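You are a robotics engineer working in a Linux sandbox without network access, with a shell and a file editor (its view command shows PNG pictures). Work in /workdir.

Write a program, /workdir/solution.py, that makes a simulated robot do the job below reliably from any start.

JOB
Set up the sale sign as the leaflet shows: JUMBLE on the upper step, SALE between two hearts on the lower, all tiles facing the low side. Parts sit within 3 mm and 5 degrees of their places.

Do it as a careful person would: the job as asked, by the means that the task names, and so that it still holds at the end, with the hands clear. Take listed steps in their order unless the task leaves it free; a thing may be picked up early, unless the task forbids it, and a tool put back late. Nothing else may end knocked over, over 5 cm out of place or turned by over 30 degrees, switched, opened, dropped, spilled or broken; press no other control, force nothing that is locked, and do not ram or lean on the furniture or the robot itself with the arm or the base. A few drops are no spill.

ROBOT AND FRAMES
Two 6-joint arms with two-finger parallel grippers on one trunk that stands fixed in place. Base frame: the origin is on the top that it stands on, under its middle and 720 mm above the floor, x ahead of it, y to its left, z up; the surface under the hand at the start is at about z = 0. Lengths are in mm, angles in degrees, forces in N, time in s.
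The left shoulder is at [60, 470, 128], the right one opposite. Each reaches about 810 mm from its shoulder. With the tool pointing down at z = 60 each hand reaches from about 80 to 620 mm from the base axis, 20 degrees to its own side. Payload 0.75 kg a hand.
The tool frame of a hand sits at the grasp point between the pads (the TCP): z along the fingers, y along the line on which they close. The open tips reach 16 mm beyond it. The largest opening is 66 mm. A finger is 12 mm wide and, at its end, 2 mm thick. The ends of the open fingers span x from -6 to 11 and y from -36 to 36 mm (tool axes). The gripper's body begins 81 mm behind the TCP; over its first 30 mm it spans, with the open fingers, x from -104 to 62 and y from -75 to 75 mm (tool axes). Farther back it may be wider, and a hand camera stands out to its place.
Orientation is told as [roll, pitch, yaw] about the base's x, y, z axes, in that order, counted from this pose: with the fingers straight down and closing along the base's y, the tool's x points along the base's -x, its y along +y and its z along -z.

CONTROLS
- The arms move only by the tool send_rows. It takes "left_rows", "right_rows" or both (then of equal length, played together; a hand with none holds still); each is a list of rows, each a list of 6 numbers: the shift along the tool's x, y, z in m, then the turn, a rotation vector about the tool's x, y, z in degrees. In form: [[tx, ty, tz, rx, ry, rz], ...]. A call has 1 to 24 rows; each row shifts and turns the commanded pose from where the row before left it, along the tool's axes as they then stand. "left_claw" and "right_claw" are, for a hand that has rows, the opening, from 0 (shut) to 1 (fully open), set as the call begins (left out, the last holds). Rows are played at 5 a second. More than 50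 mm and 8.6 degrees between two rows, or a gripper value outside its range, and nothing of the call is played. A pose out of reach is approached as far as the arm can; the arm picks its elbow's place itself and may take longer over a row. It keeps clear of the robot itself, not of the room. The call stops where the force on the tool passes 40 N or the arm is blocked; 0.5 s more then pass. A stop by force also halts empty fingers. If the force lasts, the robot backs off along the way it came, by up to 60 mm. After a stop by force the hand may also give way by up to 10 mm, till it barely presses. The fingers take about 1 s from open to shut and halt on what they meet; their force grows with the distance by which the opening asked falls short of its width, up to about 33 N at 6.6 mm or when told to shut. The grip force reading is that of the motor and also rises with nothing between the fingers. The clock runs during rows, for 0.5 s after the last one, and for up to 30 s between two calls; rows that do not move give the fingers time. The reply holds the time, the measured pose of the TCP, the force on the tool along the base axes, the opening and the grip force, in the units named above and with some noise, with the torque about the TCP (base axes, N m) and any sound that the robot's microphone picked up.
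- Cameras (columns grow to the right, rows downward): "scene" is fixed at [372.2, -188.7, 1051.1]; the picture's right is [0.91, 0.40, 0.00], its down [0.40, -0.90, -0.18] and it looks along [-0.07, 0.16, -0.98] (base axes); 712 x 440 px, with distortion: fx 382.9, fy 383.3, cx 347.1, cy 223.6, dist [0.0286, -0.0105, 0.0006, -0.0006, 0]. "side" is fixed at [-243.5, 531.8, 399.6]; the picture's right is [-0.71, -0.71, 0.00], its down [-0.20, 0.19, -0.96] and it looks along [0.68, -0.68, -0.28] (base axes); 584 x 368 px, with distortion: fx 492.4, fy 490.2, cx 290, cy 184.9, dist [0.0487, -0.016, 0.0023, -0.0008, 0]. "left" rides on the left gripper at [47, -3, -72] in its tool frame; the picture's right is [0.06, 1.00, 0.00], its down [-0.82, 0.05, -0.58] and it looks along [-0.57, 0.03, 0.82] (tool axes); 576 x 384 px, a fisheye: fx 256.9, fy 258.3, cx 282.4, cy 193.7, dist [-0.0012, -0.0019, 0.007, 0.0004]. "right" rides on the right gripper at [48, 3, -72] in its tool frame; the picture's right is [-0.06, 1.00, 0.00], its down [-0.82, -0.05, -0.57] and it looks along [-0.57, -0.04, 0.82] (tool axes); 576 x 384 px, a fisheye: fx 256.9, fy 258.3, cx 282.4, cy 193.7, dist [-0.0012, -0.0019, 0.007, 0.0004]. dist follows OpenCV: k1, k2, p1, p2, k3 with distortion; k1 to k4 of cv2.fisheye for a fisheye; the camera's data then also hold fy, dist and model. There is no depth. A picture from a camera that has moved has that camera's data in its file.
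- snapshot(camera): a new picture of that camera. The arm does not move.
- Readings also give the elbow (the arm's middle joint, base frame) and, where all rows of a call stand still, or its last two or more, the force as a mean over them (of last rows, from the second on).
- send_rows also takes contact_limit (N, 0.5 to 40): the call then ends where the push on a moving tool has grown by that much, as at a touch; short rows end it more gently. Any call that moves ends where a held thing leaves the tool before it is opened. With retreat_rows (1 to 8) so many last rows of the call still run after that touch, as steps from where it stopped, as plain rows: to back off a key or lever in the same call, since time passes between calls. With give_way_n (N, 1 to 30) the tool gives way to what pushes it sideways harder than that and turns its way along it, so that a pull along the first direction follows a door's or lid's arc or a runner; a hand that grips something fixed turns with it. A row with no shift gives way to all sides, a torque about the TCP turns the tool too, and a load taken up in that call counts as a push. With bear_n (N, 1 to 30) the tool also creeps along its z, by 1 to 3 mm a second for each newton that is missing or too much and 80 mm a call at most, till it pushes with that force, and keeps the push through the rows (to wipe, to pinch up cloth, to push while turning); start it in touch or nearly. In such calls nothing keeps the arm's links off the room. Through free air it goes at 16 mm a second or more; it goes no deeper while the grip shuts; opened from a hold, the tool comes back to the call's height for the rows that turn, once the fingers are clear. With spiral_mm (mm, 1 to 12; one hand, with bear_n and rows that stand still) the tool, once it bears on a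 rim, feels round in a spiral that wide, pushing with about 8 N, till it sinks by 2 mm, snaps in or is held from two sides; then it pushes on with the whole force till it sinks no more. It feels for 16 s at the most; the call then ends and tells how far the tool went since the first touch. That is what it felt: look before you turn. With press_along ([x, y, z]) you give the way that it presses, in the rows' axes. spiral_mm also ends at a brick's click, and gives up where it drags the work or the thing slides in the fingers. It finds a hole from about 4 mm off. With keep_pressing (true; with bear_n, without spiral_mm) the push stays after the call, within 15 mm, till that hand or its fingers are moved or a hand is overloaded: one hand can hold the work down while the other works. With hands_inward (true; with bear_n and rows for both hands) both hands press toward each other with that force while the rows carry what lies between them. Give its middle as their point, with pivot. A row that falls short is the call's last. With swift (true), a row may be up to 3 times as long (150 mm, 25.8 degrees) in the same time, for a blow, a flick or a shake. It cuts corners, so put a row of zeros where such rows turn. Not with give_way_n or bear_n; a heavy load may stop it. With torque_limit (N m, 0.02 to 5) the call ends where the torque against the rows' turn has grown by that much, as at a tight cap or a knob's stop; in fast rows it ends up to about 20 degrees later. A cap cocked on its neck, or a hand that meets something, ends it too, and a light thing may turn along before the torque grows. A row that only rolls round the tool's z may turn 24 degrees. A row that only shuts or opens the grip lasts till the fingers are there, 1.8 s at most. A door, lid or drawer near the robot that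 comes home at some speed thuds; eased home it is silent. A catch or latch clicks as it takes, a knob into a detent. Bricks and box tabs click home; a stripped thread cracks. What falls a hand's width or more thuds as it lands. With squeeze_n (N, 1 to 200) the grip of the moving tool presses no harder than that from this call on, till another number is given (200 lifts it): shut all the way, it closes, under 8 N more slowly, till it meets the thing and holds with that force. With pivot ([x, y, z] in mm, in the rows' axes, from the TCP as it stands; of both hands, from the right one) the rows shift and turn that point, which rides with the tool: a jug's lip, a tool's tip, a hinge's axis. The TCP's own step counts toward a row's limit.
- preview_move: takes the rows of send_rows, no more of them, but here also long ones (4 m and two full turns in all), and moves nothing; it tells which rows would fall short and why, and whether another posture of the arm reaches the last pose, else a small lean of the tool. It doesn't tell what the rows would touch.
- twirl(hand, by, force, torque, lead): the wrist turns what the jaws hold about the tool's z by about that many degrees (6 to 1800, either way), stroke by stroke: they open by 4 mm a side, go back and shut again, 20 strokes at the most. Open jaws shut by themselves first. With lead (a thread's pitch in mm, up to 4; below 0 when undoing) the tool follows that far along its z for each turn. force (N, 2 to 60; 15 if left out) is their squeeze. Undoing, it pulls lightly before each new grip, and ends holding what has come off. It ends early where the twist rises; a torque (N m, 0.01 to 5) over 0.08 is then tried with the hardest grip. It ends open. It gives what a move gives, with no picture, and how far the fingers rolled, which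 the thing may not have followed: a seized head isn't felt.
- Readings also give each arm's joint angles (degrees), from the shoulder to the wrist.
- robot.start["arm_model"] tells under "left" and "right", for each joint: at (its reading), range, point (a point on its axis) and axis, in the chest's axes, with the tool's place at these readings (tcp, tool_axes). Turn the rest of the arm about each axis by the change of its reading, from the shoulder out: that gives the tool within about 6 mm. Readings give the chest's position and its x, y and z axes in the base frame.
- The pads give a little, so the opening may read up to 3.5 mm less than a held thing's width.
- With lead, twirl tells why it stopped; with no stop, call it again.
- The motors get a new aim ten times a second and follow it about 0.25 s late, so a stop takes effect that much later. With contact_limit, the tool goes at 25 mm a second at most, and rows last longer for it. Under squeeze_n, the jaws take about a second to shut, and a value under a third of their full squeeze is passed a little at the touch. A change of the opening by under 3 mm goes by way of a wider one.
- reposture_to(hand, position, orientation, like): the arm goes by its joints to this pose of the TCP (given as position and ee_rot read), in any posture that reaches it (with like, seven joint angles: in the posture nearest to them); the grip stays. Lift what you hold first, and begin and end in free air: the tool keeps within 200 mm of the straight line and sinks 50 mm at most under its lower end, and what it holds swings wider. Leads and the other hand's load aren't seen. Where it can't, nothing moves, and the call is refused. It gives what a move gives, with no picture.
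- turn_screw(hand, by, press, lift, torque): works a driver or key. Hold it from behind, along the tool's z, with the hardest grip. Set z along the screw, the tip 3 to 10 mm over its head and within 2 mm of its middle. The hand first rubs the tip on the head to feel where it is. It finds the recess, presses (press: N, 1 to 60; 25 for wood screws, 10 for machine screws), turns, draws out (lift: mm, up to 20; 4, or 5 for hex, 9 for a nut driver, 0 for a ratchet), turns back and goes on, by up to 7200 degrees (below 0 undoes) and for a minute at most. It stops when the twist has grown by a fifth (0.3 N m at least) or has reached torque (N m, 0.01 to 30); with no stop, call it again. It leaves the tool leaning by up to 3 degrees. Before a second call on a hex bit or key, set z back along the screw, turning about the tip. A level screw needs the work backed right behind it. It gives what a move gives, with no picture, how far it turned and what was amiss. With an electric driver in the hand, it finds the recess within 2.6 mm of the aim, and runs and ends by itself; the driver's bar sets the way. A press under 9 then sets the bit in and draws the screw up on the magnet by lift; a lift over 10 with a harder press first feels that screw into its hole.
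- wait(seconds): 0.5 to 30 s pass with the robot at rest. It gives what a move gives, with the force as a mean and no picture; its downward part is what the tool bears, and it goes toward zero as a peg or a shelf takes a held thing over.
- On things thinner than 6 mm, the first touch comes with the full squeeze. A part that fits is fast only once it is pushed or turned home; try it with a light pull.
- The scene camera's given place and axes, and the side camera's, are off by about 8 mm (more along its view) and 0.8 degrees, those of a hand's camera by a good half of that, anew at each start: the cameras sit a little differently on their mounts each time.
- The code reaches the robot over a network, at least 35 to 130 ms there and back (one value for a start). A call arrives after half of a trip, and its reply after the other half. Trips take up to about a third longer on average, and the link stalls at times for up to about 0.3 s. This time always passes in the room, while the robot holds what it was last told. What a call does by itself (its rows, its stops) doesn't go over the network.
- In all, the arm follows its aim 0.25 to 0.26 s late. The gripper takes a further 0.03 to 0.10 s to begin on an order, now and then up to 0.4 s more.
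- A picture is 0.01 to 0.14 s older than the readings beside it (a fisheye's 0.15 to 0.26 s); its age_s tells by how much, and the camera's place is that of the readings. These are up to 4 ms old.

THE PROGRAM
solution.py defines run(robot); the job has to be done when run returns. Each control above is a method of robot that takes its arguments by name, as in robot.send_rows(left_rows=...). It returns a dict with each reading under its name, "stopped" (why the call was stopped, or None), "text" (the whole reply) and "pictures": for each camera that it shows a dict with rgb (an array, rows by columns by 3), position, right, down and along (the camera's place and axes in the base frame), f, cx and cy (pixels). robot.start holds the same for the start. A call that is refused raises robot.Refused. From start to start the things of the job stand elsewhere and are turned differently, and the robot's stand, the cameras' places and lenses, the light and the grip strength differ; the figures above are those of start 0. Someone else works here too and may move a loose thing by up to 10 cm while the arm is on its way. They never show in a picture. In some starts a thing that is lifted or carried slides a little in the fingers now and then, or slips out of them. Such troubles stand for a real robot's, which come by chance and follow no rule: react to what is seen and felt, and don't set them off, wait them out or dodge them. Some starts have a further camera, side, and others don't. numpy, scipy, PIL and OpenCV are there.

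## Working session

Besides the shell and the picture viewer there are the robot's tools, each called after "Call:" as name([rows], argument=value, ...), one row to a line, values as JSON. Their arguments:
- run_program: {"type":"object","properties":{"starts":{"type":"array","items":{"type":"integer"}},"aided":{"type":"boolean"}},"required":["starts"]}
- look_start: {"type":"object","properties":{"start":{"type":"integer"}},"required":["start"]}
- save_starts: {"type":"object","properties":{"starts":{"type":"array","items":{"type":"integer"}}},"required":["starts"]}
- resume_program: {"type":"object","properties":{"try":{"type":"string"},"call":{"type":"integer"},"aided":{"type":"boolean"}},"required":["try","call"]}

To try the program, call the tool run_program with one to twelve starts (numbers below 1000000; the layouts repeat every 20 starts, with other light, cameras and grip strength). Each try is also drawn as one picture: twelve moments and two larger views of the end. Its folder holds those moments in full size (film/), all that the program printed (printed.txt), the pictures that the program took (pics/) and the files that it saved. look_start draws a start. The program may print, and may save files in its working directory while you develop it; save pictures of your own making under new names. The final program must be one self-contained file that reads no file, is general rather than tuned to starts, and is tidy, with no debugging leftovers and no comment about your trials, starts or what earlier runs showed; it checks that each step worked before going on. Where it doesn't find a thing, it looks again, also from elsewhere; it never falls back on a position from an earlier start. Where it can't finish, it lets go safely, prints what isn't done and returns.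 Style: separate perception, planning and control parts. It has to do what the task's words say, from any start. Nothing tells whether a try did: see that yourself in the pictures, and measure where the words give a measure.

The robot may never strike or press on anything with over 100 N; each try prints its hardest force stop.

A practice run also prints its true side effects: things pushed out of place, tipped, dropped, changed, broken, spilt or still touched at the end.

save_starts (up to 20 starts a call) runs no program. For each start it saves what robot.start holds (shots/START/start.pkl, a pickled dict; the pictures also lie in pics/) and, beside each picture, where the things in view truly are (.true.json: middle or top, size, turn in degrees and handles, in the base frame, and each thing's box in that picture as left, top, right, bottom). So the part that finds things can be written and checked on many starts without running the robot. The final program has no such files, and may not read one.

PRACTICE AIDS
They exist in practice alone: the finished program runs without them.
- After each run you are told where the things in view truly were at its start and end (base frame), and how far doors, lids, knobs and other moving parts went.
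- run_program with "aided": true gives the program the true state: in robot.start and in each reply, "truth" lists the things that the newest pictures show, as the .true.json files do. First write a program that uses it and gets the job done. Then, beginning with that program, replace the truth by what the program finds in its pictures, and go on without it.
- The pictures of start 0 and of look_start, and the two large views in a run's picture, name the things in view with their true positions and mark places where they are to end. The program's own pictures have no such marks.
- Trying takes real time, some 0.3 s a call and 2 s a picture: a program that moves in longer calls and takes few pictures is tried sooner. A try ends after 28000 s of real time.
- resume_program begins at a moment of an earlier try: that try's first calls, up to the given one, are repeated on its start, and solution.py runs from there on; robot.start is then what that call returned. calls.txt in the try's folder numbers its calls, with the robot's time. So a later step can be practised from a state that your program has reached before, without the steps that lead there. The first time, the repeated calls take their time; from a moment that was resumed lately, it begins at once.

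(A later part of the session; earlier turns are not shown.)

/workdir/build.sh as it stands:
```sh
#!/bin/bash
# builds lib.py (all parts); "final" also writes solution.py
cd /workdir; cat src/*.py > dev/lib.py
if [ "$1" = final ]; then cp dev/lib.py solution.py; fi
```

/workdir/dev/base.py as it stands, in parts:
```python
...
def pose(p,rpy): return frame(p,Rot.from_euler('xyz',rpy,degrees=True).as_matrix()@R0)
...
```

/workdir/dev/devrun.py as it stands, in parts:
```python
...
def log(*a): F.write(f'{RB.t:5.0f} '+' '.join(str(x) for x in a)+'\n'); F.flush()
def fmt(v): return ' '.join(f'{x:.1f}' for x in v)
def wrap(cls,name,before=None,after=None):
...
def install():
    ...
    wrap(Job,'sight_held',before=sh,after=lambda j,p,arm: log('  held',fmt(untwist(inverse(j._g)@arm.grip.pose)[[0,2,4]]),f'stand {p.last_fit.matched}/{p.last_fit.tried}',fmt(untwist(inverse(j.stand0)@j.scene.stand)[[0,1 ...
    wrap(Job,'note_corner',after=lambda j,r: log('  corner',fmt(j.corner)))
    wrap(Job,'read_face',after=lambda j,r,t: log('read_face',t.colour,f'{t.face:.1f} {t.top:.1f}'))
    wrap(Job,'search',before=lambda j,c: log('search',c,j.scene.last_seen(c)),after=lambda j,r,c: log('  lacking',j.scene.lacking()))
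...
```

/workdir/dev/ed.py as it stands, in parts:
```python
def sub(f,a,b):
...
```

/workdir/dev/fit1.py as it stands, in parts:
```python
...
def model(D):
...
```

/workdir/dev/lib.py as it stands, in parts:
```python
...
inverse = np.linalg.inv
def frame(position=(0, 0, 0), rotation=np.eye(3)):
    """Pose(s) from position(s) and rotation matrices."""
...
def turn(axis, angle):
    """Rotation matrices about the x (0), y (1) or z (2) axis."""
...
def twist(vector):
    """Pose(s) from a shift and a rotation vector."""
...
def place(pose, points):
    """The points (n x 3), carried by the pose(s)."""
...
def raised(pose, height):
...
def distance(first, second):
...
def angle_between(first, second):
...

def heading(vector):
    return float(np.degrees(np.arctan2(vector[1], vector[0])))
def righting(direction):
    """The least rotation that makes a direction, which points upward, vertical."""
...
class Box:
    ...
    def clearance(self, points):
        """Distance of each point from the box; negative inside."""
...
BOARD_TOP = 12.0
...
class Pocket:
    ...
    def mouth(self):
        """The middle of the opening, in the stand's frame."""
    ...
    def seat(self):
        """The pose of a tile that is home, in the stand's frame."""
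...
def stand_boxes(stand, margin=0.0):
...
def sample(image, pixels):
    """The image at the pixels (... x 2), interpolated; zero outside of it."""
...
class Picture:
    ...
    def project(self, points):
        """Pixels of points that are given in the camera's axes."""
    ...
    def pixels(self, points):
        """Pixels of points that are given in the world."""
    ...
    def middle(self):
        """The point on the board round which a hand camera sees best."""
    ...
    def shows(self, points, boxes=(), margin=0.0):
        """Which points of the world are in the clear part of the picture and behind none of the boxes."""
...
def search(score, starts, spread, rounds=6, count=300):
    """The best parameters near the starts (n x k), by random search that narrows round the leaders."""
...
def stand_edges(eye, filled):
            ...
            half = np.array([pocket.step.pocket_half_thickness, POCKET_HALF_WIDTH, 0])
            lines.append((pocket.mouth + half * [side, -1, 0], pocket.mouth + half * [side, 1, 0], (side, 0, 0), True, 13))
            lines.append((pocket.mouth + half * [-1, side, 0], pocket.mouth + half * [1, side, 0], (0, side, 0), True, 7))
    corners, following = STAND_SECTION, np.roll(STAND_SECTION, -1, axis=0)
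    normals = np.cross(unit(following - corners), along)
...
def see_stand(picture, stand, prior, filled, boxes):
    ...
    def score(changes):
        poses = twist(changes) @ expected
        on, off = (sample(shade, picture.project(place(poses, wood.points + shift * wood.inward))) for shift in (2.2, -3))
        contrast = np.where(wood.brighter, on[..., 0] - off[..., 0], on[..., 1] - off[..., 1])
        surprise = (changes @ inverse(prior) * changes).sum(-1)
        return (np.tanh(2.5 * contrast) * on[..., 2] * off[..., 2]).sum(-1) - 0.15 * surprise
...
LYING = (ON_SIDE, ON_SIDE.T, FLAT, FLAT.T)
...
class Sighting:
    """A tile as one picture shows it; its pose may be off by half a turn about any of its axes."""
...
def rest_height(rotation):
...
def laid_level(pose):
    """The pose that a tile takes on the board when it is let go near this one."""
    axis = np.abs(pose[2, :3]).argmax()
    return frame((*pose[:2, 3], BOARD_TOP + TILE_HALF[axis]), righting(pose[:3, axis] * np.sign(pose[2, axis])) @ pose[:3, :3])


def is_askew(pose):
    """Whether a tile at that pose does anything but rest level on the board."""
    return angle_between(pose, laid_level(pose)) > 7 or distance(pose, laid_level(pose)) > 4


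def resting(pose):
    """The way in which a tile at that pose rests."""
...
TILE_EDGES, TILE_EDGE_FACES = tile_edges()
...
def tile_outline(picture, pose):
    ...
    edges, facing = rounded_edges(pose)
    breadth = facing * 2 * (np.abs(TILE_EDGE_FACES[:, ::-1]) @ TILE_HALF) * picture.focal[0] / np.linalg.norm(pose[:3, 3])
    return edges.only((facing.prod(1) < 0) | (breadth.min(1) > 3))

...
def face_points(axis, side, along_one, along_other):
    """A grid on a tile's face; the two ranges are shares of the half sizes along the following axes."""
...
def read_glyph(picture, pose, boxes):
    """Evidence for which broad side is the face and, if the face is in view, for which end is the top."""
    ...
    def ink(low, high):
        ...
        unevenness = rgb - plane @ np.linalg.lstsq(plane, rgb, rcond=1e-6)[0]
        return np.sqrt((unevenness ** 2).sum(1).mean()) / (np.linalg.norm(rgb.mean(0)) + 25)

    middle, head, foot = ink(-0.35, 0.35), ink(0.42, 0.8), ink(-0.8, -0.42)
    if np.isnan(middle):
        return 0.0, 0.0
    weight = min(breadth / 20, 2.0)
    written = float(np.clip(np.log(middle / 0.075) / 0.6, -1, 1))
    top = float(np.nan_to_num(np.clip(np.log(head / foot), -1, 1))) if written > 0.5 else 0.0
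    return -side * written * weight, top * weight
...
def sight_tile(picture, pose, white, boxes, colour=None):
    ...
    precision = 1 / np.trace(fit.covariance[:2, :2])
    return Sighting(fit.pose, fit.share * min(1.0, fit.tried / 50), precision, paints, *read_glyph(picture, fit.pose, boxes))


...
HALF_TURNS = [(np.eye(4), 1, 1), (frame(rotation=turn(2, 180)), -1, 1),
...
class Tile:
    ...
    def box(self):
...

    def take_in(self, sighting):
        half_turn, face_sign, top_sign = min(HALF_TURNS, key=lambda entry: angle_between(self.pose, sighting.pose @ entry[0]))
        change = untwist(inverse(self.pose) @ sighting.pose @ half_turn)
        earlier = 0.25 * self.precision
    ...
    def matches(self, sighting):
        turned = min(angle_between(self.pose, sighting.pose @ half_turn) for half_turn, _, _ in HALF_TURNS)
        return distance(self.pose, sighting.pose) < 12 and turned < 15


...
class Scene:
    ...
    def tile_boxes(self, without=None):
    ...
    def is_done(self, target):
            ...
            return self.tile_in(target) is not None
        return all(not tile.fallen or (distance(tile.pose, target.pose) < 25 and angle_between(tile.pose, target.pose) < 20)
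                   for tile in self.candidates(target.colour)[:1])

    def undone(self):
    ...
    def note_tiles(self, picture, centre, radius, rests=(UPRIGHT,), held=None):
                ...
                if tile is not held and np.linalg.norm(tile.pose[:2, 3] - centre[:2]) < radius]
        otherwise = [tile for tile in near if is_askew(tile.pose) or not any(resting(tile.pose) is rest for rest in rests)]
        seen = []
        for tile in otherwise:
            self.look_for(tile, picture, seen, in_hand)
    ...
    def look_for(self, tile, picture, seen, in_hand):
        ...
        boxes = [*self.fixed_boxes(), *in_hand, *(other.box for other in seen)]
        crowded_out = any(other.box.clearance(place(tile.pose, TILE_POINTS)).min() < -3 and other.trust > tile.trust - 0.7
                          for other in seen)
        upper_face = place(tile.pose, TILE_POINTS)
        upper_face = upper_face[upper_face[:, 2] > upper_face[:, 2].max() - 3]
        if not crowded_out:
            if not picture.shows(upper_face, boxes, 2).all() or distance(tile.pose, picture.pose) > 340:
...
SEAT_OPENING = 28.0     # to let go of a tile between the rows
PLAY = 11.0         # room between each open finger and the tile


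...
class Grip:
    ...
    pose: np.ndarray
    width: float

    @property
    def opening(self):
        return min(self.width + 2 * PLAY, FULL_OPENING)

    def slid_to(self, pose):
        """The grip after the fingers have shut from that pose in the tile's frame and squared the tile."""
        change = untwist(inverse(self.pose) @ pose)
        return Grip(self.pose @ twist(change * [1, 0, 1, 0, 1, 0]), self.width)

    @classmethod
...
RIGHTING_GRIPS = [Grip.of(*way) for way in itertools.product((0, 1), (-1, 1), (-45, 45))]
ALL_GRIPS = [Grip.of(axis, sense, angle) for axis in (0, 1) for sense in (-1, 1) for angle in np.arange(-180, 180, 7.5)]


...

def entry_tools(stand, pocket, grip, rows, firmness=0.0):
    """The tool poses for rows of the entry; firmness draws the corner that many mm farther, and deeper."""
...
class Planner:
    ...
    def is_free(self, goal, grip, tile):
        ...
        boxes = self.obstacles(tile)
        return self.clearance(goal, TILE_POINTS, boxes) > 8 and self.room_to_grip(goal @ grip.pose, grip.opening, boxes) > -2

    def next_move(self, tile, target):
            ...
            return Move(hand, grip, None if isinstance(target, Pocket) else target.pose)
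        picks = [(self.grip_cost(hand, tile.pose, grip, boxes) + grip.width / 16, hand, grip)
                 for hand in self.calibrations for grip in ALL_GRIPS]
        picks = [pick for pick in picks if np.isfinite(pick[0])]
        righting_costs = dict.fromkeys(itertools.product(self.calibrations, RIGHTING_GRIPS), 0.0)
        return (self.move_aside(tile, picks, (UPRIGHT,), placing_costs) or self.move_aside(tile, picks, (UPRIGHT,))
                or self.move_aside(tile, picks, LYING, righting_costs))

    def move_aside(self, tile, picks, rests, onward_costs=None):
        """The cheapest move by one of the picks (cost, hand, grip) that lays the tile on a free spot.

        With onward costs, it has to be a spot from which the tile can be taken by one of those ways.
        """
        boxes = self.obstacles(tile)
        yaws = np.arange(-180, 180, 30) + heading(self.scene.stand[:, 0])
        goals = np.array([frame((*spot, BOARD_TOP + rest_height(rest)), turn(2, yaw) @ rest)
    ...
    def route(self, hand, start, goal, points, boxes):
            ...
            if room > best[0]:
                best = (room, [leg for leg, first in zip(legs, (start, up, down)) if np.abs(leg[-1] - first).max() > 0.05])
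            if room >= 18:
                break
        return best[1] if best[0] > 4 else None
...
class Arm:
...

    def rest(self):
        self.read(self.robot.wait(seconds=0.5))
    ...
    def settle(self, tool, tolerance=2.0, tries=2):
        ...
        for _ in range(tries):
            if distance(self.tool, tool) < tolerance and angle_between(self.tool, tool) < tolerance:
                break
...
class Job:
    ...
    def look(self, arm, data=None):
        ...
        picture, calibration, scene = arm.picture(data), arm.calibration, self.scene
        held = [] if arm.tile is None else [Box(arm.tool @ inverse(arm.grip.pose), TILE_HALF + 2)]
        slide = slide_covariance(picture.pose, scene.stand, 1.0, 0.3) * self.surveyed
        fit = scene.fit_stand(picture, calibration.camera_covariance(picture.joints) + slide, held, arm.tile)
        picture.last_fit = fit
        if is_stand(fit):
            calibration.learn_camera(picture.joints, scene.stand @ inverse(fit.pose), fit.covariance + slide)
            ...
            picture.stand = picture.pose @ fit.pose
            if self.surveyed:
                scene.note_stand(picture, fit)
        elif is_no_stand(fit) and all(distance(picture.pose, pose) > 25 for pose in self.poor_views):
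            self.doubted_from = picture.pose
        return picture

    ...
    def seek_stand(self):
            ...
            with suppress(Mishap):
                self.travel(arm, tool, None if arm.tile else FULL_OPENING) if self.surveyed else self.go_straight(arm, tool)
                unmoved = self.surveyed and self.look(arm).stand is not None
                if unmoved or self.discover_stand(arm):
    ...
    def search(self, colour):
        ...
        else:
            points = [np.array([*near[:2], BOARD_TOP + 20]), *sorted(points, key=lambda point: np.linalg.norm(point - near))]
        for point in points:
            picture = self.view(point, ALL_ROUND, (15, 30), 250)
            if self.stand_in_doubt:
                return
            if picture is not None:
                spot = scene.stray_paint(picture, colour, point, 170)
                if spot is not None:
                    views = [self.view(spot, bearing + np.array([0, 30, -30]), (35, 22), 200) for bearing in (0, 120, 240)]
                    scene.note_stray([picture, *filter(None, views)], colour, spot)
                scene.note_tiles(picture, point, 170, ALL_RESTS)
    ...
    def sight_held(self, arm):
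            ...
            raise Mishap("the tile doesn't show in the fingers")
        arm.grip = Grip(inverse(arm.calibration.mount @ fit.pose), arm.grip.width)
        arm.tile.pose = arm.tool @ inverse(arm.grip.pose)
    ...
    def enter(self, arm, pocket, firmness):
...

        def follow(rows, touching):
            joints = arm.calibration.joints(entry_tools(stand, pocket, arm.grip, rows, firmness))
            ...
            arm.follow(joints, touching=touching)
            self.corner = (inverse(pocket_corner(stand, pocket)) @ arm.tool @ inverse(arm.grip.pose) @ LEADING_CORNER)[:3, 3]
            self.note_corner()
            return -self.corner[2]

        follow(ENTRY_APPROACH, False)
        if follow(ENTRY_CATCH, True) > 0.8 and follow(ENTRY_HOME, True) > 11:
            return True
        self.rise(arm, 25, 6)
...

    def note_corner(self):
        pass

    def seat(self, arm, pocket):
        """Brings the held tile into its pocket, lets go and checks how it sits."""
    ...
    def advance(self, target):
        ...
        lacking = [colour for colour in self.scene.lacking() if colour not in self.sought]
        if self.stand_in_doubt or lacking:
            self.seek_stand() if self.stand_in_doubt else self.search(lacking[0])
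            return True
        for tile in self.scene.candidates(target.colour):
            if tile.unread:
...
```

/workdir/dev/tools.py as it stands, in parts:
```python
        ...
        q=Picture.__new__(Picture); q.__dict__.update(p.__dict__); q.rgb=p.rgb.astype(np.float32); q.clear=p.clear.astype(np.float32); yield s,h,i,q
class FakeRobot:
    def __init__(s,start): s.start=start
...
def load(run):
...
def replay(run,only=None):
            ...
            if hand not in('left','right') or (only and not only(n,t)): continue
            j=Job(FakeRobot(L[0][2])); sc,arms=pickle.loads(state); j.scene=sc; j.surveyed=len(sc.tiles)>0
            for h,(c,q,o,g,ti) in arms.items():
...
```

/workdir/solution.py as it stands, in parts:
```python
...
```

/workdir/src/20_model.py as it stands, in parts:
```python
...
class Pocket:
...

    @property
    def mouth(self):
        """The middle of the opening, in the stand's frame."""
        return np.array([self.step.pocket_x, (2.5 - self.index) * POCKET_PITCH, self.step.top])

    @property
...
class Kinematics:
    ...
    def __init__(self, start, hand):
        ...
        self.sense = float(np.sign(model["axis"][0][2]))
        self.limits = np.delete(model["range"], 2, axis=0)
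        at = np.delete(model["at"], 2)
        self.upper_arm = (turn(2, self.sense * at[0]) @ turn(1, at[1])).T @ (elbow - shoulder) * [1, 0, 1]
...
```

```bash
cd /workdir/dev && cat > t11.py <<'E'
# any truth position in the first pictures that is not a start position?
from tools import *
import glob,os
for d in sorted(glob.glob('/workdir/runs/0[01][089]_start*')):
    run=os.path.basename(d)
    try: L=load(run)
    except Exception as e: print(run,e); continue
    st=L[0][2].get('truth') or []
    out=[]; t=0; seen=set()
    for name,kw,r in L:
        if not r: continue
        t=r.get('t',t)
        if t>55: break
        for th in r.get('truth') or []:
            c=np.array(th['centre']); same=[np.linalg.norm(np.array(k['centre'])-c) for k in st if k['name']==th['name']]
            key=(th['name'],tuple(np.round(c/5)))
            if (not same or min(same)>3) and key not in seen: seen.add(key); out.append(f"{t:.0f} {th['name'][:10]} {c} {min(same) if same else -1:.0f}")
    print(run,len(st),out,flush=True)
E
python t11.py; ls /workdir/runs/010_start26; cat /workdir/runs/010_start26/printed.txt | head
```

```text
008_start0 16 ['10 grey lette [ 260. -415.   42.] -1']
008_start1 16 ['10 grey lette [ 260. -415.   42.] -1']
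008_start11 16 []
008_start2 16 []
008_start3 16 []
008_start4 16 []
009_start10 16 ['51 sale sign  [697. -76. 133.] -1']
009_start14 16 ['51 sale sign  [ 640. -110.  133.] -1']
009_start17 16 ['51 sale sign  [ 693. -107.  133.] -1']
009_start18 16 ['52 sale sign  [ 691. -104.  133.] -1']
009_start5 16 ['52 sale sign  [701. -67. 133.] -1']
009_start8 16 ['52 sale sign  [695. -99. 133.] -1']
010_start26 16 ['53 sale sign  [ 690. -110.  133.] -1']
010_start27 16 []
010_start29 16 []
010_start32 16 []
010_start33 16 ['51 sale sign  [701. -88. 133.] -1']
010_start35 16 []
010_start36 16 ['9 grey lette [ 260. -415.   42.] -1']
010_start39 16 ['51 sale sign  [ 690. -110.  133.] -1']
010_start40 16 []
010_start41 16 ['55 sale sign  [648. -93. 133.] -1']
010_start42 16 ['54 sale sign  [ 690. -160.  133.] -1']
010_start43 16 ['53 sale sign  [699. -91. 133.] -1']
calls.txt
film
film.png
log.pkl
out.txt
pics
printed.txt
solution.py
The sign is set up.
```

```bash
cd /workdir && dev/summ.sh 010; dev/summ.sh 009; grep -n -B3 -A6 "False" runs/010_start41/out.txt | head -40; grep -n -B3 -A6 "search" runs/010_start35/out.txt | head -30
```

```text
== 010_start26    43 bearings 15 tiles [5, 4] y entries 39 faces 1 setdowns 6 end   756 PRINT The sign is set up.
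  483 take right teal False w18/40.1 moved -0.4 1.1 0.3 at 261.2 7.9 41.6 off 
  483 seek_stand
  493 take right teal False w18/40.1 moved 0.1 0.1 -0.0 at 261.2 8.1 41.4 off 
  493 seek_stand
  502 take right teal False w18/40.1 moved -0.1 0.0 0.0 at 261.2 8.1 41.6 off 
  502 seek_stand
 slide@618(-0.8 -5.3 -1.7)
== 010_start27    44 bearings 14 tiles [5, 4] p entries 39 faces 0 setdowns 6 end   721 PRINT The sign is set up.
 moved@165(-2.2 0.1 -7.5)
== 010_start29    46 bearings 17 tiles [5, 4] b entries 36 faces 1 setdowns 7 end   759 PRINT The sign is set up.
== 010_start32    44 bearings 15 tiles [5, 4] y entries 36 faces 1 setdowns 5 end   663 PRINT The sign is set up.
== 010_start33    41 bearings 14 tiles [5, 4] y entries 36 faces 0 setdowns 7 end   718 PRINT The sign is set up.
 moved@58(5.0 0.2 -7.0) moved@154(-2.5 0.6 -7.4) moved@190(-1.4 -0.1 -6.1)
== 010_start35    44 bearings 14 tiles [5, 4] b entries 36 faces 2 setdowns 6 end   765 PRINT The sign is set up.
   44 search teal None
== 010_start36    46 bearings 15 tiles [5, 4] b entries 36 faces 0 setdowns 6 end   726 PRINT The sign is set up.
  454 PRINT Mishap: no clear way for the left hand
 slide@492(0.4 6.1 1.2)
== 010_start39    41 bearings 14 tiles [5, 4] t entries 36 faces 4 setdowns 7 end   728 PRINT The sign is set up.
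== 010_start40    44 bearings 15 tiles [5, 4] b entries 36 faces 2 setdowns 6 end   711 PRINT The sign is set up.
 slide@312(0.7 -5.6 -0.4) moved@62(-2.4 3.9 0.9)
== 010_start41    45 bearings 14 tiles [5, 4] y entries 36 faces 3 setdowns 6 end   737 PRINT The sign is set up.
   57 take left red False w18/40.0 moved 0.0 0.0 0.0 at 471.8 121.9 41.2 off 
 slide@549(1.2 -5.2 -2.8) moved@126(1.9 1.2 -5.4)
== 010_start42    43 bearings 15 tiles [5, 4] b entries 36 faces 3 setdowns 6 end   694 PRINT The sign is set up.
 slide@212(0.4 -7.2 -0.6)
== 010_start43    43 bearings 14 tiles [5, 4] y entries 36 faces 1 setdowns 6 end   689 PRINT The sign is set up.
 slide@516(-0.5 -7.7 0.1) moved@507(-3.6 1.2 -1.0) moved@645(1.1 -3.6 0.1)
== 009_start10    42 bearings 14 tiles [5, 4] y entries 36 faces 1 setdowns 6 end   687 PRINT The sign is set up.
== 009_start14    43 bearings 14 tiles [5, 4] y entries 36 faces 1 setdowns 6 end   696 PRINT The sign is set up.
 slide@370(0.4 -6.1 0.3) slide@438(0.6 -5.9 -1.7) moved@59(4.5 1.0 -2.5)
== 009_start17    41 bearings 15 tiles [5, 4] y entries 42 faces 1 setdowns 6 end   725 PRINT The sign is set up.
 moved@61(5.2 -0.6 -8.1)
== 009_start18    43 bearings 14 tiles [5, 4] p entries 36 faces 1 setdowns 6 end   677 PRINT The sign is set up.
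 slide@74(-0.0 -9.2 -9.4) slide@138(-1.6 -6.5 -0.9) slide@306(2.8 -6.7 -5.7) moved@62(-7.3 -0.1 0.8) moved@436(-0.9 0.2 4.6)
== 009_start5    43 bearings 15 tiles [5, 4] y entries 36 faces 1 setdowns 6 end   708 PRINT The sign is set up.
== 009_start8    43 bearings 15 tiles [5, 4] p entries 76 faces 2 setdowns 11 end TimeoutError: dev time limit
  510 take right blue False w18/39.9 moved 0.0 0.0 -0.0 at 515.6 -325.9 39.8 off 
  690   sits J False 47/53 2.4 -0.7 4.0 0.6 1.7 2.8 glyph 2.0 0.0 stand 73/108
  690   sits S None 27/58 0.4 -0.2 -1.0 -0.4 -0.4 -0.0 glyph  stand 73/108
  690   sits U False 44/53 0.1 0.2 5.0 0.7 1.6 0.9 glyph 2.0 2.0 stand 73/108
  700   sits A False 48/62 1.8 0.8 7.6 -0.5 3.9 -0.2 glyph 1.9 1.9 stand 64/94
  700   sits L False 48/63 -1.0 0.6 9.2 0.3 7.1 0.1 glyph 2.0 2.0 stand 64/94
  704   sits E None 26/51 0.8 0.4 -0.3 0.0 2.6 1.2 glyph  stand 70/99
  704   sits E False 46/61 1.7 1.9 5.0 -1.0 2.5 -1.9 glyph 2.0 1.9 stand 70/99
 slide@130(-3.1 -7.3 -1.2) slide@296(1.7 -9.2 -1.8) slide@389(-0.2 -7.2 -2.2) slide@797(3.6 -9.6 8.8) slide@814(3.1 10.5 -25.4) slide@1104(1.2 -7.9 1.1) moved@719(4.8 0.9 -3.1) moved@992(5.9 0.2 -0.9) moved@1098(8.3 -2.3 1.4)
1-   45 bearings 14 tiles [5, 4] yel:1.0/2.9 blu:0.9/0.0 bro:0.6/1.2 gre:0.9/2.1 tea:1.0/1.8 pur:1.0/1.0 whi:0.7/0.9 whi:1.0/2.2 red:0.2/1.2 pur:0.5/0.7 ora:1.0/1.7 gre:0.8/1.4 pin:0.7/1.2 blu:0.3/1.1
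2:   57 take left red False w18/40.0 moved 0.0 0.0 0.0 at 471.8 121.9 41.2 off 
3-   66 read_face red 2.0 0.0
4-   74 read_face red 3.2 1.2
5-   90 take left red True w18/16.7 moved 0.2 0.1 -1.3 at 484.3 120.9 44.5 off 0.3 1.7 -0.1
6-  100   held 0.2 -1.7 0.4 stand 116/130 -0.0 0.7 0.0 local -0.1 0.4 0.2
7-  109 set_down 204.5 32.9 42.0
8-  126 take right red True w18/16.7 moved 1.9 1.2 -5.4 at 207.7 35.2 42.1 off -0.3 0.3 -0.1
1-   44 bearings 14 tiles [5, 4] blu:0.9/0.0 yel:1.0/2.4 red:1.0/3.6 pur:1.0/3.1 pur:0.8/0.0 gre:0.8/2.2 whi:0.5/1.0 whi:0.6/1.2 tea:0.1/1.3 ora:0.9/1.7 gre:0.8/1.4 pin:0.5/0.6 bro:0.6/1.2 blu:0.3/1.1
2:   44 search teal None
3-   77   lacking []
4-   89 take left red True w42/40.8 moved -0.5 0.5 0.1 at 530.2 106.6 43.2 off 0.1 0.1 0.1
5-   97   held 1.5 1.8 -1.3 stand 177/194 0.3 0.6 0.0 local -0.2 0.1 0.2
6-  107 set_down 262.3 40.7 42.0
7-  122 take right red True w18/16.8 moved -0.5 -0.1 -0.2 at 262.3 41.9 41.8 off 2.4 -0.1 -0.6
8-  130   held -0.4 2.1 1.1 stand 101/115 0.2 0.9 0.0 local -0.4 0.3 -0.3
```

```bash
cd /workdir && ./build.sh && cd dev && cat > t12.py <<'E'
# planner smoke test: tiles in all rests
from tools import *
run=sys.argv[1]; n,t,j,arm,d,tr=at(run,float(sys.argv[2])); sc=j.scene; sc.homes=[]
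for x in sc.tiles: x.fallen=False
k=sc.undone()[0]; tile=sc.candidates(k.colour)[0]; print(k,tile.pose[:3,3],sc.stand[:3,3])
rng=np.random.default_rng(1)
spots=j.planner.free_spots(j.planner.obstacles(tile))
for name,rest in dict(up=UPRIGHT,head=turn(0,180),side=ON_SIDE,side2=ON_SIDE.T,flat=FLAT,flat2=FLAT.T).items():
  for rep in range(3):
    s=spots[rng.integers(len(spots))]; yaw=rng.uniform(-180,180)
    tile.pose=frame((*s,BOARD_TOP+rest_height(rest)),turn(2,yaw)@rest); out=[]; t0=time.time()
    for step in range(6):
        m=j.planner.next_move(tile,k)
        if m is None: out.append('NONE'); break
        tool=tile.pose@m.grip.pose; lean=np.degrees(np.arccos(-tool[2,2]))
        if m.goal is None: out.append(f'{m.hand[0]} seat'); break
        g=m.goal@m.grip.pose
        out.append(f'{m.hand[0]} w{m.grip.width:.0f} lean {lean:.0f}->{np.degrees(np.arccos(-g[2,2])):.0f} up{m.goal[2,:3].round()}'); tile.pose=m.goal
    print(name,s,f'{yaw:.0f} {time.time()-t0:.1f}s',' | '.join(out),flush=True)
E
python t12.py 010_start27 300
```

```text
E in pocket 6 of the upper step [447.56  94.61  42.88] [ 368.24 -121.24    0.  ]
up [496.92 -95.61] 162 0.0s r seat
up [477.94 -64.95] -128 0.2s NONE
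up [484.03 114.95] -68 0.2s l w18 lean 8->8 up[0. 0. 1.] | r seat
head [267.19 212.33] -28 1.3s l w18 lean 45->45 up[ 0. -1.  0.] | r w18 lean 45->45 up[0. 0. 1.] | r seat
head [ 253.   -207.43] -33 1.3s r w18 lean 30->60 up[ 0. -1.  0.] | r w18 lean 30->60 up[0. 0. 1.] | r seat
head [504.01 114.27] 18 1.0s l w18 lean 45->45 up[ 0. -1.  0.] | r w18 lean 45->45 up[0. 0. 1.] | r seat
side [ 386.83 -392.06] 91 0.6s r w18 lean 0->0 up[0. 1. 0.] | r w18 lean 45->45 up[0. 0. 1.] | r seat
side [ 524.73 -456.76] 14 0.2s r w18 lean 45->45 up[0. 0. 1.] | r seat
side [464.04 115.62] 104 0.4s l w18 lean 0->0 up[0. 1. 0.] | l w18 lean 45->45 up[0. 0. 1.] | r seat
side2 [ 473.89 -184.88] -71 0.6s r w18 lean 8->8 up[ 0. -1.  0.] | r w18 lean 45->45 up[0. 0. 1.] | r seat
side2 [ 347.87 -360.72] -132 0.2s r w18 lean 38->53 up[0. 0. 1.] | r seat
side2 [ 535.88 -126.94] -35 0.8s r w18 lean 15->15 up[ 0. -1.  0.] | r w18 lean 45->45 up[0. 0. 1.] | r seat
flat [466.06 175.59] -86 0.2s l w42 lean 30->60 up[0. 0. 1.] | r seat
flat [ 249.96 -297.38] 90 0.2s r w42 lean 45->45 up[0. 0. 1.] | r seat
flat [ 405.81 -422.72] -5 0.2s r w42 lean 45->45 up[0. 0. 1.] | r seat
flat2 [ 253.   -207.43] 173 2.4s r w42 lean 0->0 up[1. 0. 0.] | r w42 lean 45->45 up[0. 0. 1.] | r seat
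flat2 [463.02  85.64] 81 2.1s l w42 lean 0->0 up[1. 0. 0.] | l w42 lean 45->45 up[0. 0. 1.] | r seat
flat2 [467.08 205.57] 15 2.2s l w42 lean 0->0 up[1. 0. 0.] | l w42 lean 45->45 up[0. 0. 1.] | r seat
```

```bash
cd /workdir/dev && cat > t13.py <<'E'
from tools import *
n,t,j,arm,d,tr=at('010_start27',300); sc=j.scene; sc.homes=[]
for x in sc.tiles: x.fallen=False
k=sc.undone()[0]; tile=sc.candidates(k.colour)[0]; P=j.planner
tile.pose=frame((477.94,-64.95,42),turn(2,-128)); boxes=P.obstacles(tile)
print([ (x.colour,x.pose[:3,3].round()) for x in sc.tiles if distance(x.pose,tile.pose)<130])
for hand in P.calibrations:
  for g in ALL_GRIPS:
    tool=tile.pose@g.pose; s=P.strain(hand,np.array([tool,raised(tool,42)])).max()
    if np.isfinite(s): print(hand,g.width,tool[:3,2],f'{s:.1f} room {P.room_to_grip(tool,g.opening,boxes):.1f}',[round(P.room_to_grip(tool,g.opening,[b])) for b in boxes if P.room_to_grip(tool,g.opening,[b])<10])
E
python t13.py | head -50
```

```text
[('yellow', array([397., -98., 106.])), ('purple', array([478., -65.,  42.])), ('red', array([400.,  -2., 106.])), ('orange', array([398., -50., 106.]))]
right 18.0 [ 0.68 -0.53 -0.5 ] 12.2 room -19.1 [-19, 5, 4, -8, -8]
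right 18.0 [ 0.68 -0.53 -0.5 ] 12.2 room -19.4 [-19, -12, -2, -2, -2, -2, -9, -2, -2, -2, -2, -2, -7, -2, -2, -2, -2]
right 42.0 [ 0.08  0.1  -0.99] 2.4 room -0.9 [3, 10, 7, -1]
right 42.0 [ 0.16  0.2  -0.97] 0.6 room -1.4 [-1, 4, 4, 9, -1]
right 42.0 [ 0.24  0.3  -0.92] 1.3 room -5.9 [-5, -4, -6, -3]
right 42.0 [ 0.31  0.39 -0.87] 2.3 room -10.3 [-10, -7, -8, -3]
right 42.0 [ 0.37  0.48 -0.79] 3.5 room -13.5 [-14, -7, -8, -3]
right 42.0 [ 0.44  0.56 -0.71] 5.1 room -18.8 [-19, -8, -8, -3, -2]
right 42.0 [ 0.44  0.56 -0.71] 5.4 room -19.0 [-19, 5, -8, -8, -8, -3]
right 42.0 [ 0.37  0.48 -0.79] 3.9 room -18.8 [-19, -8, -7, -9, -3]
right 42.0 [ 0.31  0.39 -0.87] 2.7 room -10.6 [-11, -8, -7, -8, -3]
left 18.0 [ 0.39 -0.31 -0.87] 4.9 room -11.8 [-12, -5, -7, -9]
left 18.0 [ 0.48 -0.37 -0.79] 3.6 room -19.1 [-19, -1, -9, -9]
left 18.0 [ 0.56 -0.44 -0.71] 5.1 room -19.0 [-19, -2, -8, -9]
left 18.0 [ 0.63 -0.49 -0.61] 6.9 room -19.4 [-19, 0, -9, -8]
left 18.0 [ 0.68 -0.53 -0.5 ] 9.1 room -19.1 [-19, 5, 4, -8, -8]
left 18.0 [ 0.68 -0.53 -0.5 ] 9.0 room -19.4 [-19, -12, -2, -2, -2, -2, -9, -2, -2, -2, -2, -2, -7, -2, -2, -2, -2]
left 18.0 [ 0.63 -0.49 -0.61] 7.0 room -16.0 [-16, -13, 5, -1, -9, -9]
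left 18.0 [ 0.56 -0.44 -0.71] 5.3 room -14.6 [-15, 5, 5, 0, -7, -8]
left 18.0 [ 0.48 -0.37 -0.79] 3.9 room -11.0 [-11, -3, -9, -9]
left 18.0 [ 0.39 -0.31 -0.87] 4.6 room -7.9 [-5, -5, -8, -8]
```

```bash
cd /workdir && awk 'length>120 {print FILENAME":"FNR": "length}' src/*.py; cat > dev/unused.py <<'E'
import ast,collections,re
src=open('/workdir/dev/lib.py').read(); tree=ast.parse(src)
words=collections.Counter(re.findall(r'[A-Za-z_]\w*',src))
for n in ast.walk(tree):
    names=[]
    if isinstance(n,(ast.FunctionDef,ast.ClassDef)): names=[n.name]
    if isinstance(n,ast.Name) and isinstance(n.ctx,ast.Store): names=[n.id]
    if isinstance(n,ast.Attribute) and isinstance(n.ctx,ast.Store): names=[n.attr]
    if isinstance(n,ast.alias): names=[n.asname or n.name]
    for x in names:
        if words[x]<2 and not x.startswith('_'): print('unused',x,n.lineno)
for f in ast.walk(tree):
    if isinstance(f,ast.FunctionDef):
        st={n.id for n in ast.walk(f) if isinstance(n,ast.Name) and isinstance(n.ctx,ast.Store)}|{a.arg for a in f.args.args}
        ld={n.id for n in ast.walk(f) if isinstance(n,ast.Name) and isinstance(n.ctx,ast.Load)}
        for x in st-ld-{'self','_','cls'}: print('local',f.name,x)
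import builtins
defined={n.name for n in ast.walk(tree) if isinstance(n,(ast.FunctionDef,ast.ClassDef))}|{n.id for n in ast.walk(tree) if isinstance(n,ast.Name) and isinstance(n.ctx,ast.Store)}|{a.arg for a in ast.walk(tree) if isinstance(a,ast.arg)}|{a.asname or a.name for a in ast.walk(tree) if isinstance(a,ast.alias)}|set(dir(builtins))|{h.name for h in ast.walk(tree) if isinstance(h,ast.ExceptHandler)}
for n in ast.walk(tree):
    if isinstance(n,ast.Name) and n.id not in defined: print('undefined',n.id,n.lineno)
for i,l in enumerate(src.split('\n')):
    if len(l)>120: print('long',i+1,len(l))
E
python dev/unused.py | grep -v long
cd dev; cat > t14.py <<'E'
# head ink of seated tiles
from tools import *
import collections
R=collections.defaultdict(list)
def inks(picture,pose,boxes):
    eye = place(inverse(pose), picture.eye[None])[0]; side=np.sign(eye[0]); out=[]
    for low,high in((-.35,.35),(.42,.8),(-.8,-.42)):
        points = place(pose, face_points(0, side, (-0.62, 0.62, 14), (low, high, 10)))
        seen = picture.shows(points, boxes, 1.5)
        if seen.mean() < 0.7: out.append(np.nan); continue
        rgb = sample(picture.rgb, picture.pixels(points[seen]))
        plane = np.c_[points[seen] - points.mean(0), np.ones(seen.sum())]
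        u = rgb - plane @ np.linalg.lstsq(plane, rgb, rcond=1e-6)[0]
        out.append(np.sqrt((u ** 2).sum(1).mean()) / (np.linalg.norm(rgb.mean(0)) + 25))
    return out
for s in (26,27,29,32,33,35,36,39,40,41,42,43):
    run=f'010_start{s}'; end=max(r['t'] for _,_,r in load(run) if r and 't' in r)
    for n,t,j,arm,d,tr in replay(run,lambda n,t:t>end-32):
        if arm.tile or arm.opening<60: continue
        j.scene.homes=[]; p=j.look(arm,d); sc=j.scene
        for x in sc.tiles:
            if x.pocket and abs((inverse(sc.stand)@frame(p.middle()))[1,3]-x.pocket.mouth[1])<70:
                r=sc.see_seated(x,p)
                if r: R[x.pocket.letter+x.pocket.step.name[0]].append(inks(p,(sc.stand if p.stand is None else p.stand)@x.pocket.seat@r.pose,[*sc.tile_boxes(x),*stand_boxes(sc.stand,-1.5)]))
for k,v in R.items():
    v=np.array(v); print(k,len(v),'nan',np.isnan(v).sum(0),'mid',np.nanpercentile(v[:,0],[0,50])*100,'head',np.nanpercentile(v[:,1],[0,50])*100,'ratio',np.nanpercentile(v[:,1]/v[:,0],[0,50,100]))
E
python t14.py 2>&1 | grep -v Warn
```

```text
src/35_stand.py:69: 123
src/35_stand.py:70: 122
src/35_stand.py:111: 122
src/37_tiles.py:51: 127
src/37_tiles.py:94: 122
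src/37_tiles.py:242: 125
src/39_scene.py:43: 126
src/39_scene.py:120: 124
src/39_scene.py:191: 123
src/39_scene.py:239: 122
src/50_plan.py:56: 121
src/50_plan.py:177: 125
src/50_plan.py:262: 123
src/70_job.py:126: 124
src/70_job.py:184: 125
src/70_job.py:192: 123
src/70_job.py:305: 125
unused limits 242
unused last_fit 1881
Sl 12 nan [ 0  0 12] mid [25.86 31.45] head [26.75 30.96] ratio [0.95 0.99 1.07]
Ju 12 nan [ 0  0 12] mid [29.72 35.21] head [24.15 28.12] ratio [0.75 0.8  0.84]
heartl 24 nan [ 0  0 24] mid [20.6  23.15] head [15.7  20.42] ratio [0.76 0.9  1.  ]
Uu 12 nan [ 0  0 12] mid [22.61 26.52] head [24.07 26.83] ratio [0.99 1.05 1.14]
Mu 15 nan [ 0  0 15] mid [27.09 37.63] head [29.78 43.87] ratio [1.05 1.15 1.21]
Bu 12 nan [ 0  0 12] mid [26.76 31.35] head [29.06 32.  ] ratio [0.95 1.04 1.09]
El 22 nan [ 7 10 22] mid [22.22 28.3 ] head [19.1  22.89] ratio [0.73 0.77 0.8 ]
Lu 22 nan [ 0  0 22] mid [28.57 32.68] head [24.81 30.71] ratio [0.66 0.94 1.02]
Al 15 nan [ 3  3 15] mid [34.   41.72] head [27.78 34.23] ratio [0.8  0.82 0.85]
Ll 12 nan [ 0  0 12] mid [28.34 34.87] head [22.56 28.74] ratio [0.77 0.82 0.97]
Eu 12 nan [ 0  0 12] mid [24.58 28.82] head [19.91 21.12] ratio [0.63 0.74 0.81]
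```

```bash
cd /workdir && cat > /tmp/e1.py <<'E'
from ed import *
# glyph
sub('src/37_tiles.py','''    middle, head, foot = ink(-0.35, 0.35), ink(0.42, 0.8), ink(-0.8, -0.42)
    if np.isnan(middle):
        return 0.0, 0.0
''','''    middle = ink(-0.35, 0.35)
    if np.isnan(middle):
        return 0.0, 0.0
    head, foot = np.nan_to_num([ink(0.42, 0.8), ink(-0.8, -0.42)], nan=0.35 * middle)    # the foot is blank
''')
sub('src/37_tiles.py','float(np.nan_to_num(np.clip(np.log(head / foot), -1, 1)))','float(np.clip(np.log(head / foot), -1, 1))')
sub('src/37_tiles.py','''return np.sqrt((unevenness ** 2).sum(1).mean()) / (np.linalg.norm(rgb.mean(0)) + 25)''','''return np.sqrt((unevenness ** 2).sum(1).mean() + 0.1) / (np.linalg.norm(rgb.mean(0)) + 25)''')
# long lines
sub('src/35_stand.py','''            lines.append((pocket.mouth + half * [side, -1, 0], pocket.mouth + half * [side, 1, 0], (side, 0, 0), True, 13))
            lines.append((pocket.mouth + half * [-1, side, 0], pocket.mouth + half * [1, side, 0], (0, side, 0), True, 7))
''','''            lines.append((*(pocket.mouth + half * [[side, -1, 0], [side, 1, 0]]), (side, 0, 0), True, 13))
            lines.append((*(pocket.mouth + half * [[-1, side, 0], [1, side, 0]]), (0, side, 0), True, 7))
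''')
sub('src/35_stand.py','''        on, off = (sample(shade, picture.project(place(poses, wood.points + shift * wood.inward))) for shift in (2.2, -3))
''','''        on, off = (sample(shade, picture.project(place(poses, wood.points + shift * wood.inward)))
                   for shift in (2.2, -3))
''')
sub('src/37_tiles.py','''    return frame((*pose[:2, 3], BOARD_TOP + TILE_HALF[axis]), righting(pose[:3, axis] * np.sign(pose[2, axis])) @ pose[:3, :3])
''','''    upward = pose[:3, axis] * np.sign(pose[2, axis])
    return frame((*pose[:2, 3], BOARD_TOP + TILE_HALF[axis]), righting(upward) @ pose[:3, :3])
''')
sub('src/37_tiles.py','''    breadth = facing * 2 * (np.abs(TILE_EDGE_FACES[:, ::-1]) @ TILE_HALF) * picture.focal[0] / np.linalg.norm(pose[:3, 3])
''','''    pixels_per_mm = picture.focal[0] / np.linalg.norm(pose[:3, 3])
    breadth = facing * 2 * (np.abs(TILE_EDGE_FACES[:, ::-1]) @ TILE_HALF) * pixels_per_mm
''')
sub('src/37_tiles.py','''    return Sighting(fit.pose, fit.share * min(1.0, fit.tried / 50), precision, paints, *read_glyph(picture, fit.pose, boxes))
''','''    quality = fit.share * min(1.0, fit.tried / 50)
    return Sighting(fit.pose, quality, precision, paints, *read_glyph(picture, fit.pose, boxes))
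''')
sub('src/39_scene.py','''        half_turn, face_sign, top_sign = min(HALF_TURNS, key=lambda entry: angle_between(self.pose, sighting.pose @ entry[0]))
''','''        half_turn, face_sign, top_sign = self.nearest_half_turn(sighting)
''')
sub('src/39_scene.py','''    def take_in(self, sighting):
''','''    def nearest_half_turn(self, sighting):
        return min(HALF_TURNS, key=lambda entry: angle_between(self.pose, sighting.pose @ entry[0]))

    def take_in(self, sighting):
''')
sub('src/39_scene.py','''        turned = min(angle_between(self.pose, sighting.pose @ half_turn) for half_turn, _, _ in HALF_TURNS)
        return distance(self.pose, sighting.pose) < 12 and turned < 15
''','''        return is_near(self.pose, sighting.pose @ self.nearest_half_turn(sighting)[0], 12, 15)
''')
sub('src/39_scene.py','''        return all(not tile.fallen or (distance(tile.pose, target.pose) < 25 and angle_between(tile.pose, target.pose) < 20)
                   for tile in self.candidates(target.colour)[:1])
''','''        return all(not tile.fallen or is_near(tile.pose, target.pose, 25, 20)
                   for tile in self.candidates(target.colour)[:1])
''')
sub('src/10_geometry.py','''def heading(vector):''','''def is_near(first, second, shift, angle):
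    return distance(first, second) < shift and angle_between(first, second) < angle


def heading(vector):''')
sub('src/37_tiles.py','''    return angle_between(pose, laid_level(pose)) > 7 or distance(pose, laid_level(pose)) > 4
''','''    return not is_near(pose, laid_level(pose), 4, 7)
''')
sub('src/60_control.py','''if distance(self.tool, tool) < tolerance and angle_between(self.tool, tool) < tolerance:''','''if is_near(self.tool, tool, tolerance, tolerance):''')
sub('src/39_scene.py','''        otherwise = [tile for tile in near if is_askew(tile.pose) or not any(resting(tile.pose) is rest for rest in rests)]
''','''        otherwise = [tile for tile in near
                     if is_askew(tile.pose) or not any(resting(tile.pose) is rest for rest in rests)]
''')
sub('src/39_scene.py','''        crowded_out = any(other.box.clearance(place(tile.pose, TILE_POINTS)).min() < -3 and other.trust > tile.trust - 0.7
                          for other in seen)
        upper_face = place(tile.pose, TILE_POINTS)
        upper_face = upper_face[upper_face[:, 2] > upper_face[:, 2].max() - 3]
''','''        points = place(tile.pose, TILE_POINTS)
        crowded_out = any(other.box.clearance(points).min() < -3 and other.trust > tile.trust - 0.7 for other in seen)
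        upper_face = points[points[:, 2] > points[:, 2].max() - 3]
''')
sub('src/50_plan.py','''ALL_GRIPS = [Grip.of(axis, sense, angle) for axis in (0, 1) for sense in (-1, 1) for angle in np.arange(-180, 180, 7.5)]
''','''ALL_GRIPS = [Grip.of(*way) for way in itertools.product((0, 1), (-1, 1), np.arange(-180, 180, 7.5))]
TIGHT_GRIPS = [grip.for_tight_spots() for grip in ALL_GRIPS]
''')
sub('src/50_plan.py','''    width: float

    @property
    def opening(self):
        return min(self.width + 2 * PLAY, FULL_OPENING)
''','''    width: float
    play: float = 11.0      # between each open finger and the tile

    @property
    def opening(self):
        return min(self.width + 2 * self.play, FULL_OPENING)

    def for_tight_spots(self):
        """The grip with less play and, unless it is on the tile's thin rim, nearer to the fingertips."""
        return Grip(self.pose @ frame((0, 0, -8 * (1 - abs(self.pose[0, 2])))), self.width, 6.0)
''')
sub('src/50_plan.py','''PLAY = 11.0         # room between each open finger and the tile
''','')
sub('src/50_plan.py','''return Grip(self.pose @ twist(change * [1, 0, 1, 0, 1, 0]), self.width)''','''return replace(self, pose=self.pose @ twist(change * [1, 0, 1, 0, 1, 0]))''')
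sub('src/70_job.py','''arm.grip = Grip(inverse(arm.calibration.mount @ fit.pose), arm.grip.width)''','''arm.grip = replace(arm.grip, pose=inverse(arm.calibration.mount @ fit.pose))''')
sub('src/50_plan.py','''        picks = [(self.grip_cost(hand, tile.pose, grip, boxes) + grip.width / 16, hand, grip)
                 for hand in self.calibrations for grip in ALL_GRIPS]
        picks = [pick for pick in picks if np.isfinite(pick[0])]
        righting_costs = dict.fromkeys(itertools.product(self.calibrations, RIGHTING_GRIPS), 0.0)
        return (self.move_aside(tile, picks, (UPRIGHT,), placing_costs) or self.move_aside(tile, picks, (UPRIGHT,))
                or self.move_aside(tile, picks, LYING, righting_costs))
''','''        righting_costs = dict.fromkeys(itertools.product(self.calibrations, RIGHTING_GRIPS), 0.0)
        for grips in (ALL_GRIPS, TIGHT_GRIPS):
            picks = [(self.grip_cost(hand, tile.pose, grip, boxes) + grip.width / 16, hand, grip)
                     for hand in self.calibrations for grip in grips]
            picks = [pick for pick in picks if np.isfinite(pick[0])]
            move = (self.move_aside(tile, picks, (UPRIGHT,), placing_costs) or self.move_aside(tile, picks, (UPRIGHT,))
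                    or self.move_aside(tile, picks, LYING, righting_costs))
            if move:
                return move
        return None
''')
sub('src/50_plan.py','''        return self.clearance(goal, TILE_POINTS, boxes) > 8 and self.room_to_grip(goal @ grip.pose, grip.opening, boxes) > -2
''','''        room_for_hand = self.room_to_grip(goal @ grip.pose, grip.opening, boxes)
        return self.clearance(goal, TILE_POINTS, boxes) > 8 and room_for_hand > -2
''')
sub('src/50_plan.py','''                best = (room, [leg for leg, first in zip(legs, (start, up, down)) if np.abs(leg[-1] - first).max() > 0.05])
''','''                best = (room, [leg for leg, first in zip(legs, (start, up, down))
                               if np.abs(leg[-1] - first).max() > 0.05])
''')
sub('src/50_plan.py','''def entry_tools(''','''def corner_place(stand, pocket, tile_pose):
    """Where the tile's leading corner is, from the pocket's."""
    return (inverse(pocket_corner(stand, pocket)) @ tile_pose @ LEADING_CORNER)[:3, 3]


def entry_tools(''')
sub('src/70_job.py','''            self.corner = (inverse(pocket_corner(stand, pocket)) @ arm.tool @ inverse(arm.grip.pose) @ LEADING_CORNER)[:3, 3]
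            self.note_corner()
            return -self.corner[2]

        follow(ENTRY_APPROACH, False)
        if follow(ENTRY_CATCH, True) > 0.8 and follow(ENTRY_HOME, True) > 11:
''','''            return -corner_place(stand, pocket, arm.held_pose)[2]

        depth_after(ENTRY_APPROACH, False)
        if depth_after(ENTRY_CATCH, True) > 0.8 and depth_after(ENTRY_HOME, True) > 11:
''')
sub('src/70_job.py','def follow(rows, touching):','def depth_after(rows, touching):')
sub('src/70_job.py','''    def note_corner(self):
        pass

''','')
sub('src/70_job.py','''        picture.last_fit = fit
''','')
s=open('/workdir/src/70_job.py').read().replace('arm.tool @ inverse(arm.grip.pose)','arm.held_pose'); open('/workdir/src/70_job.py','w').write(s)
sub('src/60_control.py','''    def rest(self):''','''    @property
    def held_pose(self):
        return self.tool @ inverse(self.grip.pose)

    def rest(self):''')
sub('src/70_job.py','''                self.travel(arm, tool, None if arm.tile else FULL_OPENING) if self.surveyed else self.go_straight(arm, tool)
''','''                if self.surveyed:
                    self.travel(arm, tool, None if arm.tile else FULL_OPENING)
                else:
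                    self.go_straight(arm, tool)
''')
sub('src/70_job.py','''        if self.stand_in_doubt or lacking:
            self.seek_stand() if self.stand_in_doubt else self.search(lacking[0])
            return True
''','''        if self.stand_in_doubt:
            self.seek_stand()
            return True
        if lacking:
            self.search(lacking[0])
            return True
''')
sub('src/70_job.py','''            points = [np.array([*near[:2], BOARD_TOP + 20]), *sorted(points, key=lambda point: np.linalg.norm(point - near))]
''','''            points.append(np.append(near[:2], BOARD_TOP + 20))
            points.sort(key=lambda point: np.linalg.norm((point - near)[:2]))
''')
sub('src/70_job.py','''                    views = [self.view(spot, bearing + np.array([0, 30, -30]), (35, 22), 200) for bearing in (0, 120, 240)]
''','''                    views = [self.view(spot, np.add([0, 30, -30], bearing), (35, 22), 200) for bearing in (0, 120, 240)]
''')
sub('src/20_model.py','''        self.limits = np.delete(model["range"], 2, axis=0)
''','')
import glob
for f in sorted(glob.glob('/workdir/src/*.py')):
    s=open(f).read().strip('\n')+'\n'; open(f,'w').write(s)
open('/workdir/build.sh','w').write('''#!/bin/bash
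# builds lib.py (all parts); "final" also writes solution.py, "dev" the logging wrapper
cd /workdir; python - <<'P'
import glob
open('dev/lib.py','w').write('\\n\\n'.join(open(f).read() for f in sorted(glob.glob('src/*.py'))))
P
if [ "$1" = final ]; then cp dev/lib.py solution.py; fi
if [ "$1" = dev ]; then printf "import sys; sys.path.insert(0,'/workdir/dev')\\nfrom devrun import run\\n" > solution.py; fi
''')
sub('dev/tools.py','class FakeRobot:','''import lib as _lib
_fs=Scene.fit_stand
def _fit_stand(s,p,*a,**k): p.last_fit=_fs(s,p,*a,**k); return p.last_fit
Scene.fit_stand=_fit_stand
class FakeRobot:''')
sub('dev/tools.py','j.scene=sc; j.surveyed','j.scene=sc; sc.__dict__.setdefault("homes",[]); j.surveyed')
sub('dev/devrun.py','''    wrap(Job,'note_corner',after=lambda j,r: log('  corner',fmt(j.corner)))
''','''    cp=lib.corner_place; lib.corner_place=lambda *a: (log('  corner',fmt(cp(*a))),cp(*a))[1]
''')
E
PYTHONPATH=dev python /tmp/e1.py && ./build.sh && python dev/unused.py; cd dev; python t12.py 010_start27 300 | head -4
```

```text
long 1480 121
E in pocket 6 of the upper step [447.56  94.61  42.88] [ 368.24 -121.24    0.  ]
up [496.92 -95.61] 162 0.0s r seat
up [477.94 -64.95] -128 0.3s r w42 lean 8->8 up[0. 0. 1.] | r seat
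up [484.03 114.95] -68 0.2s l w18 lean 8->8 up[0. 0. 1.] | r seatTraceback (most recent call last):
  File "/workdir/dev/t12.py", line 19, in <module>
    print(name,s,f'{yaw:.0f} {time.time()-t0:.1f}s',' | '.join(out),flush=True)
    ~~~~~^^^^^^^^^^^^^^^^^^^^^^^^^^^^^^^^^^^^^^^^^^^^^^^^^^^^^^^^^^^^^^^^^^^^^^
BrokenPipeError: [Errno 32] Broken pipe
Exception ignored on flushing sys.stdout:
BrokenPipeError: [Errno 32] Broken pipe
```

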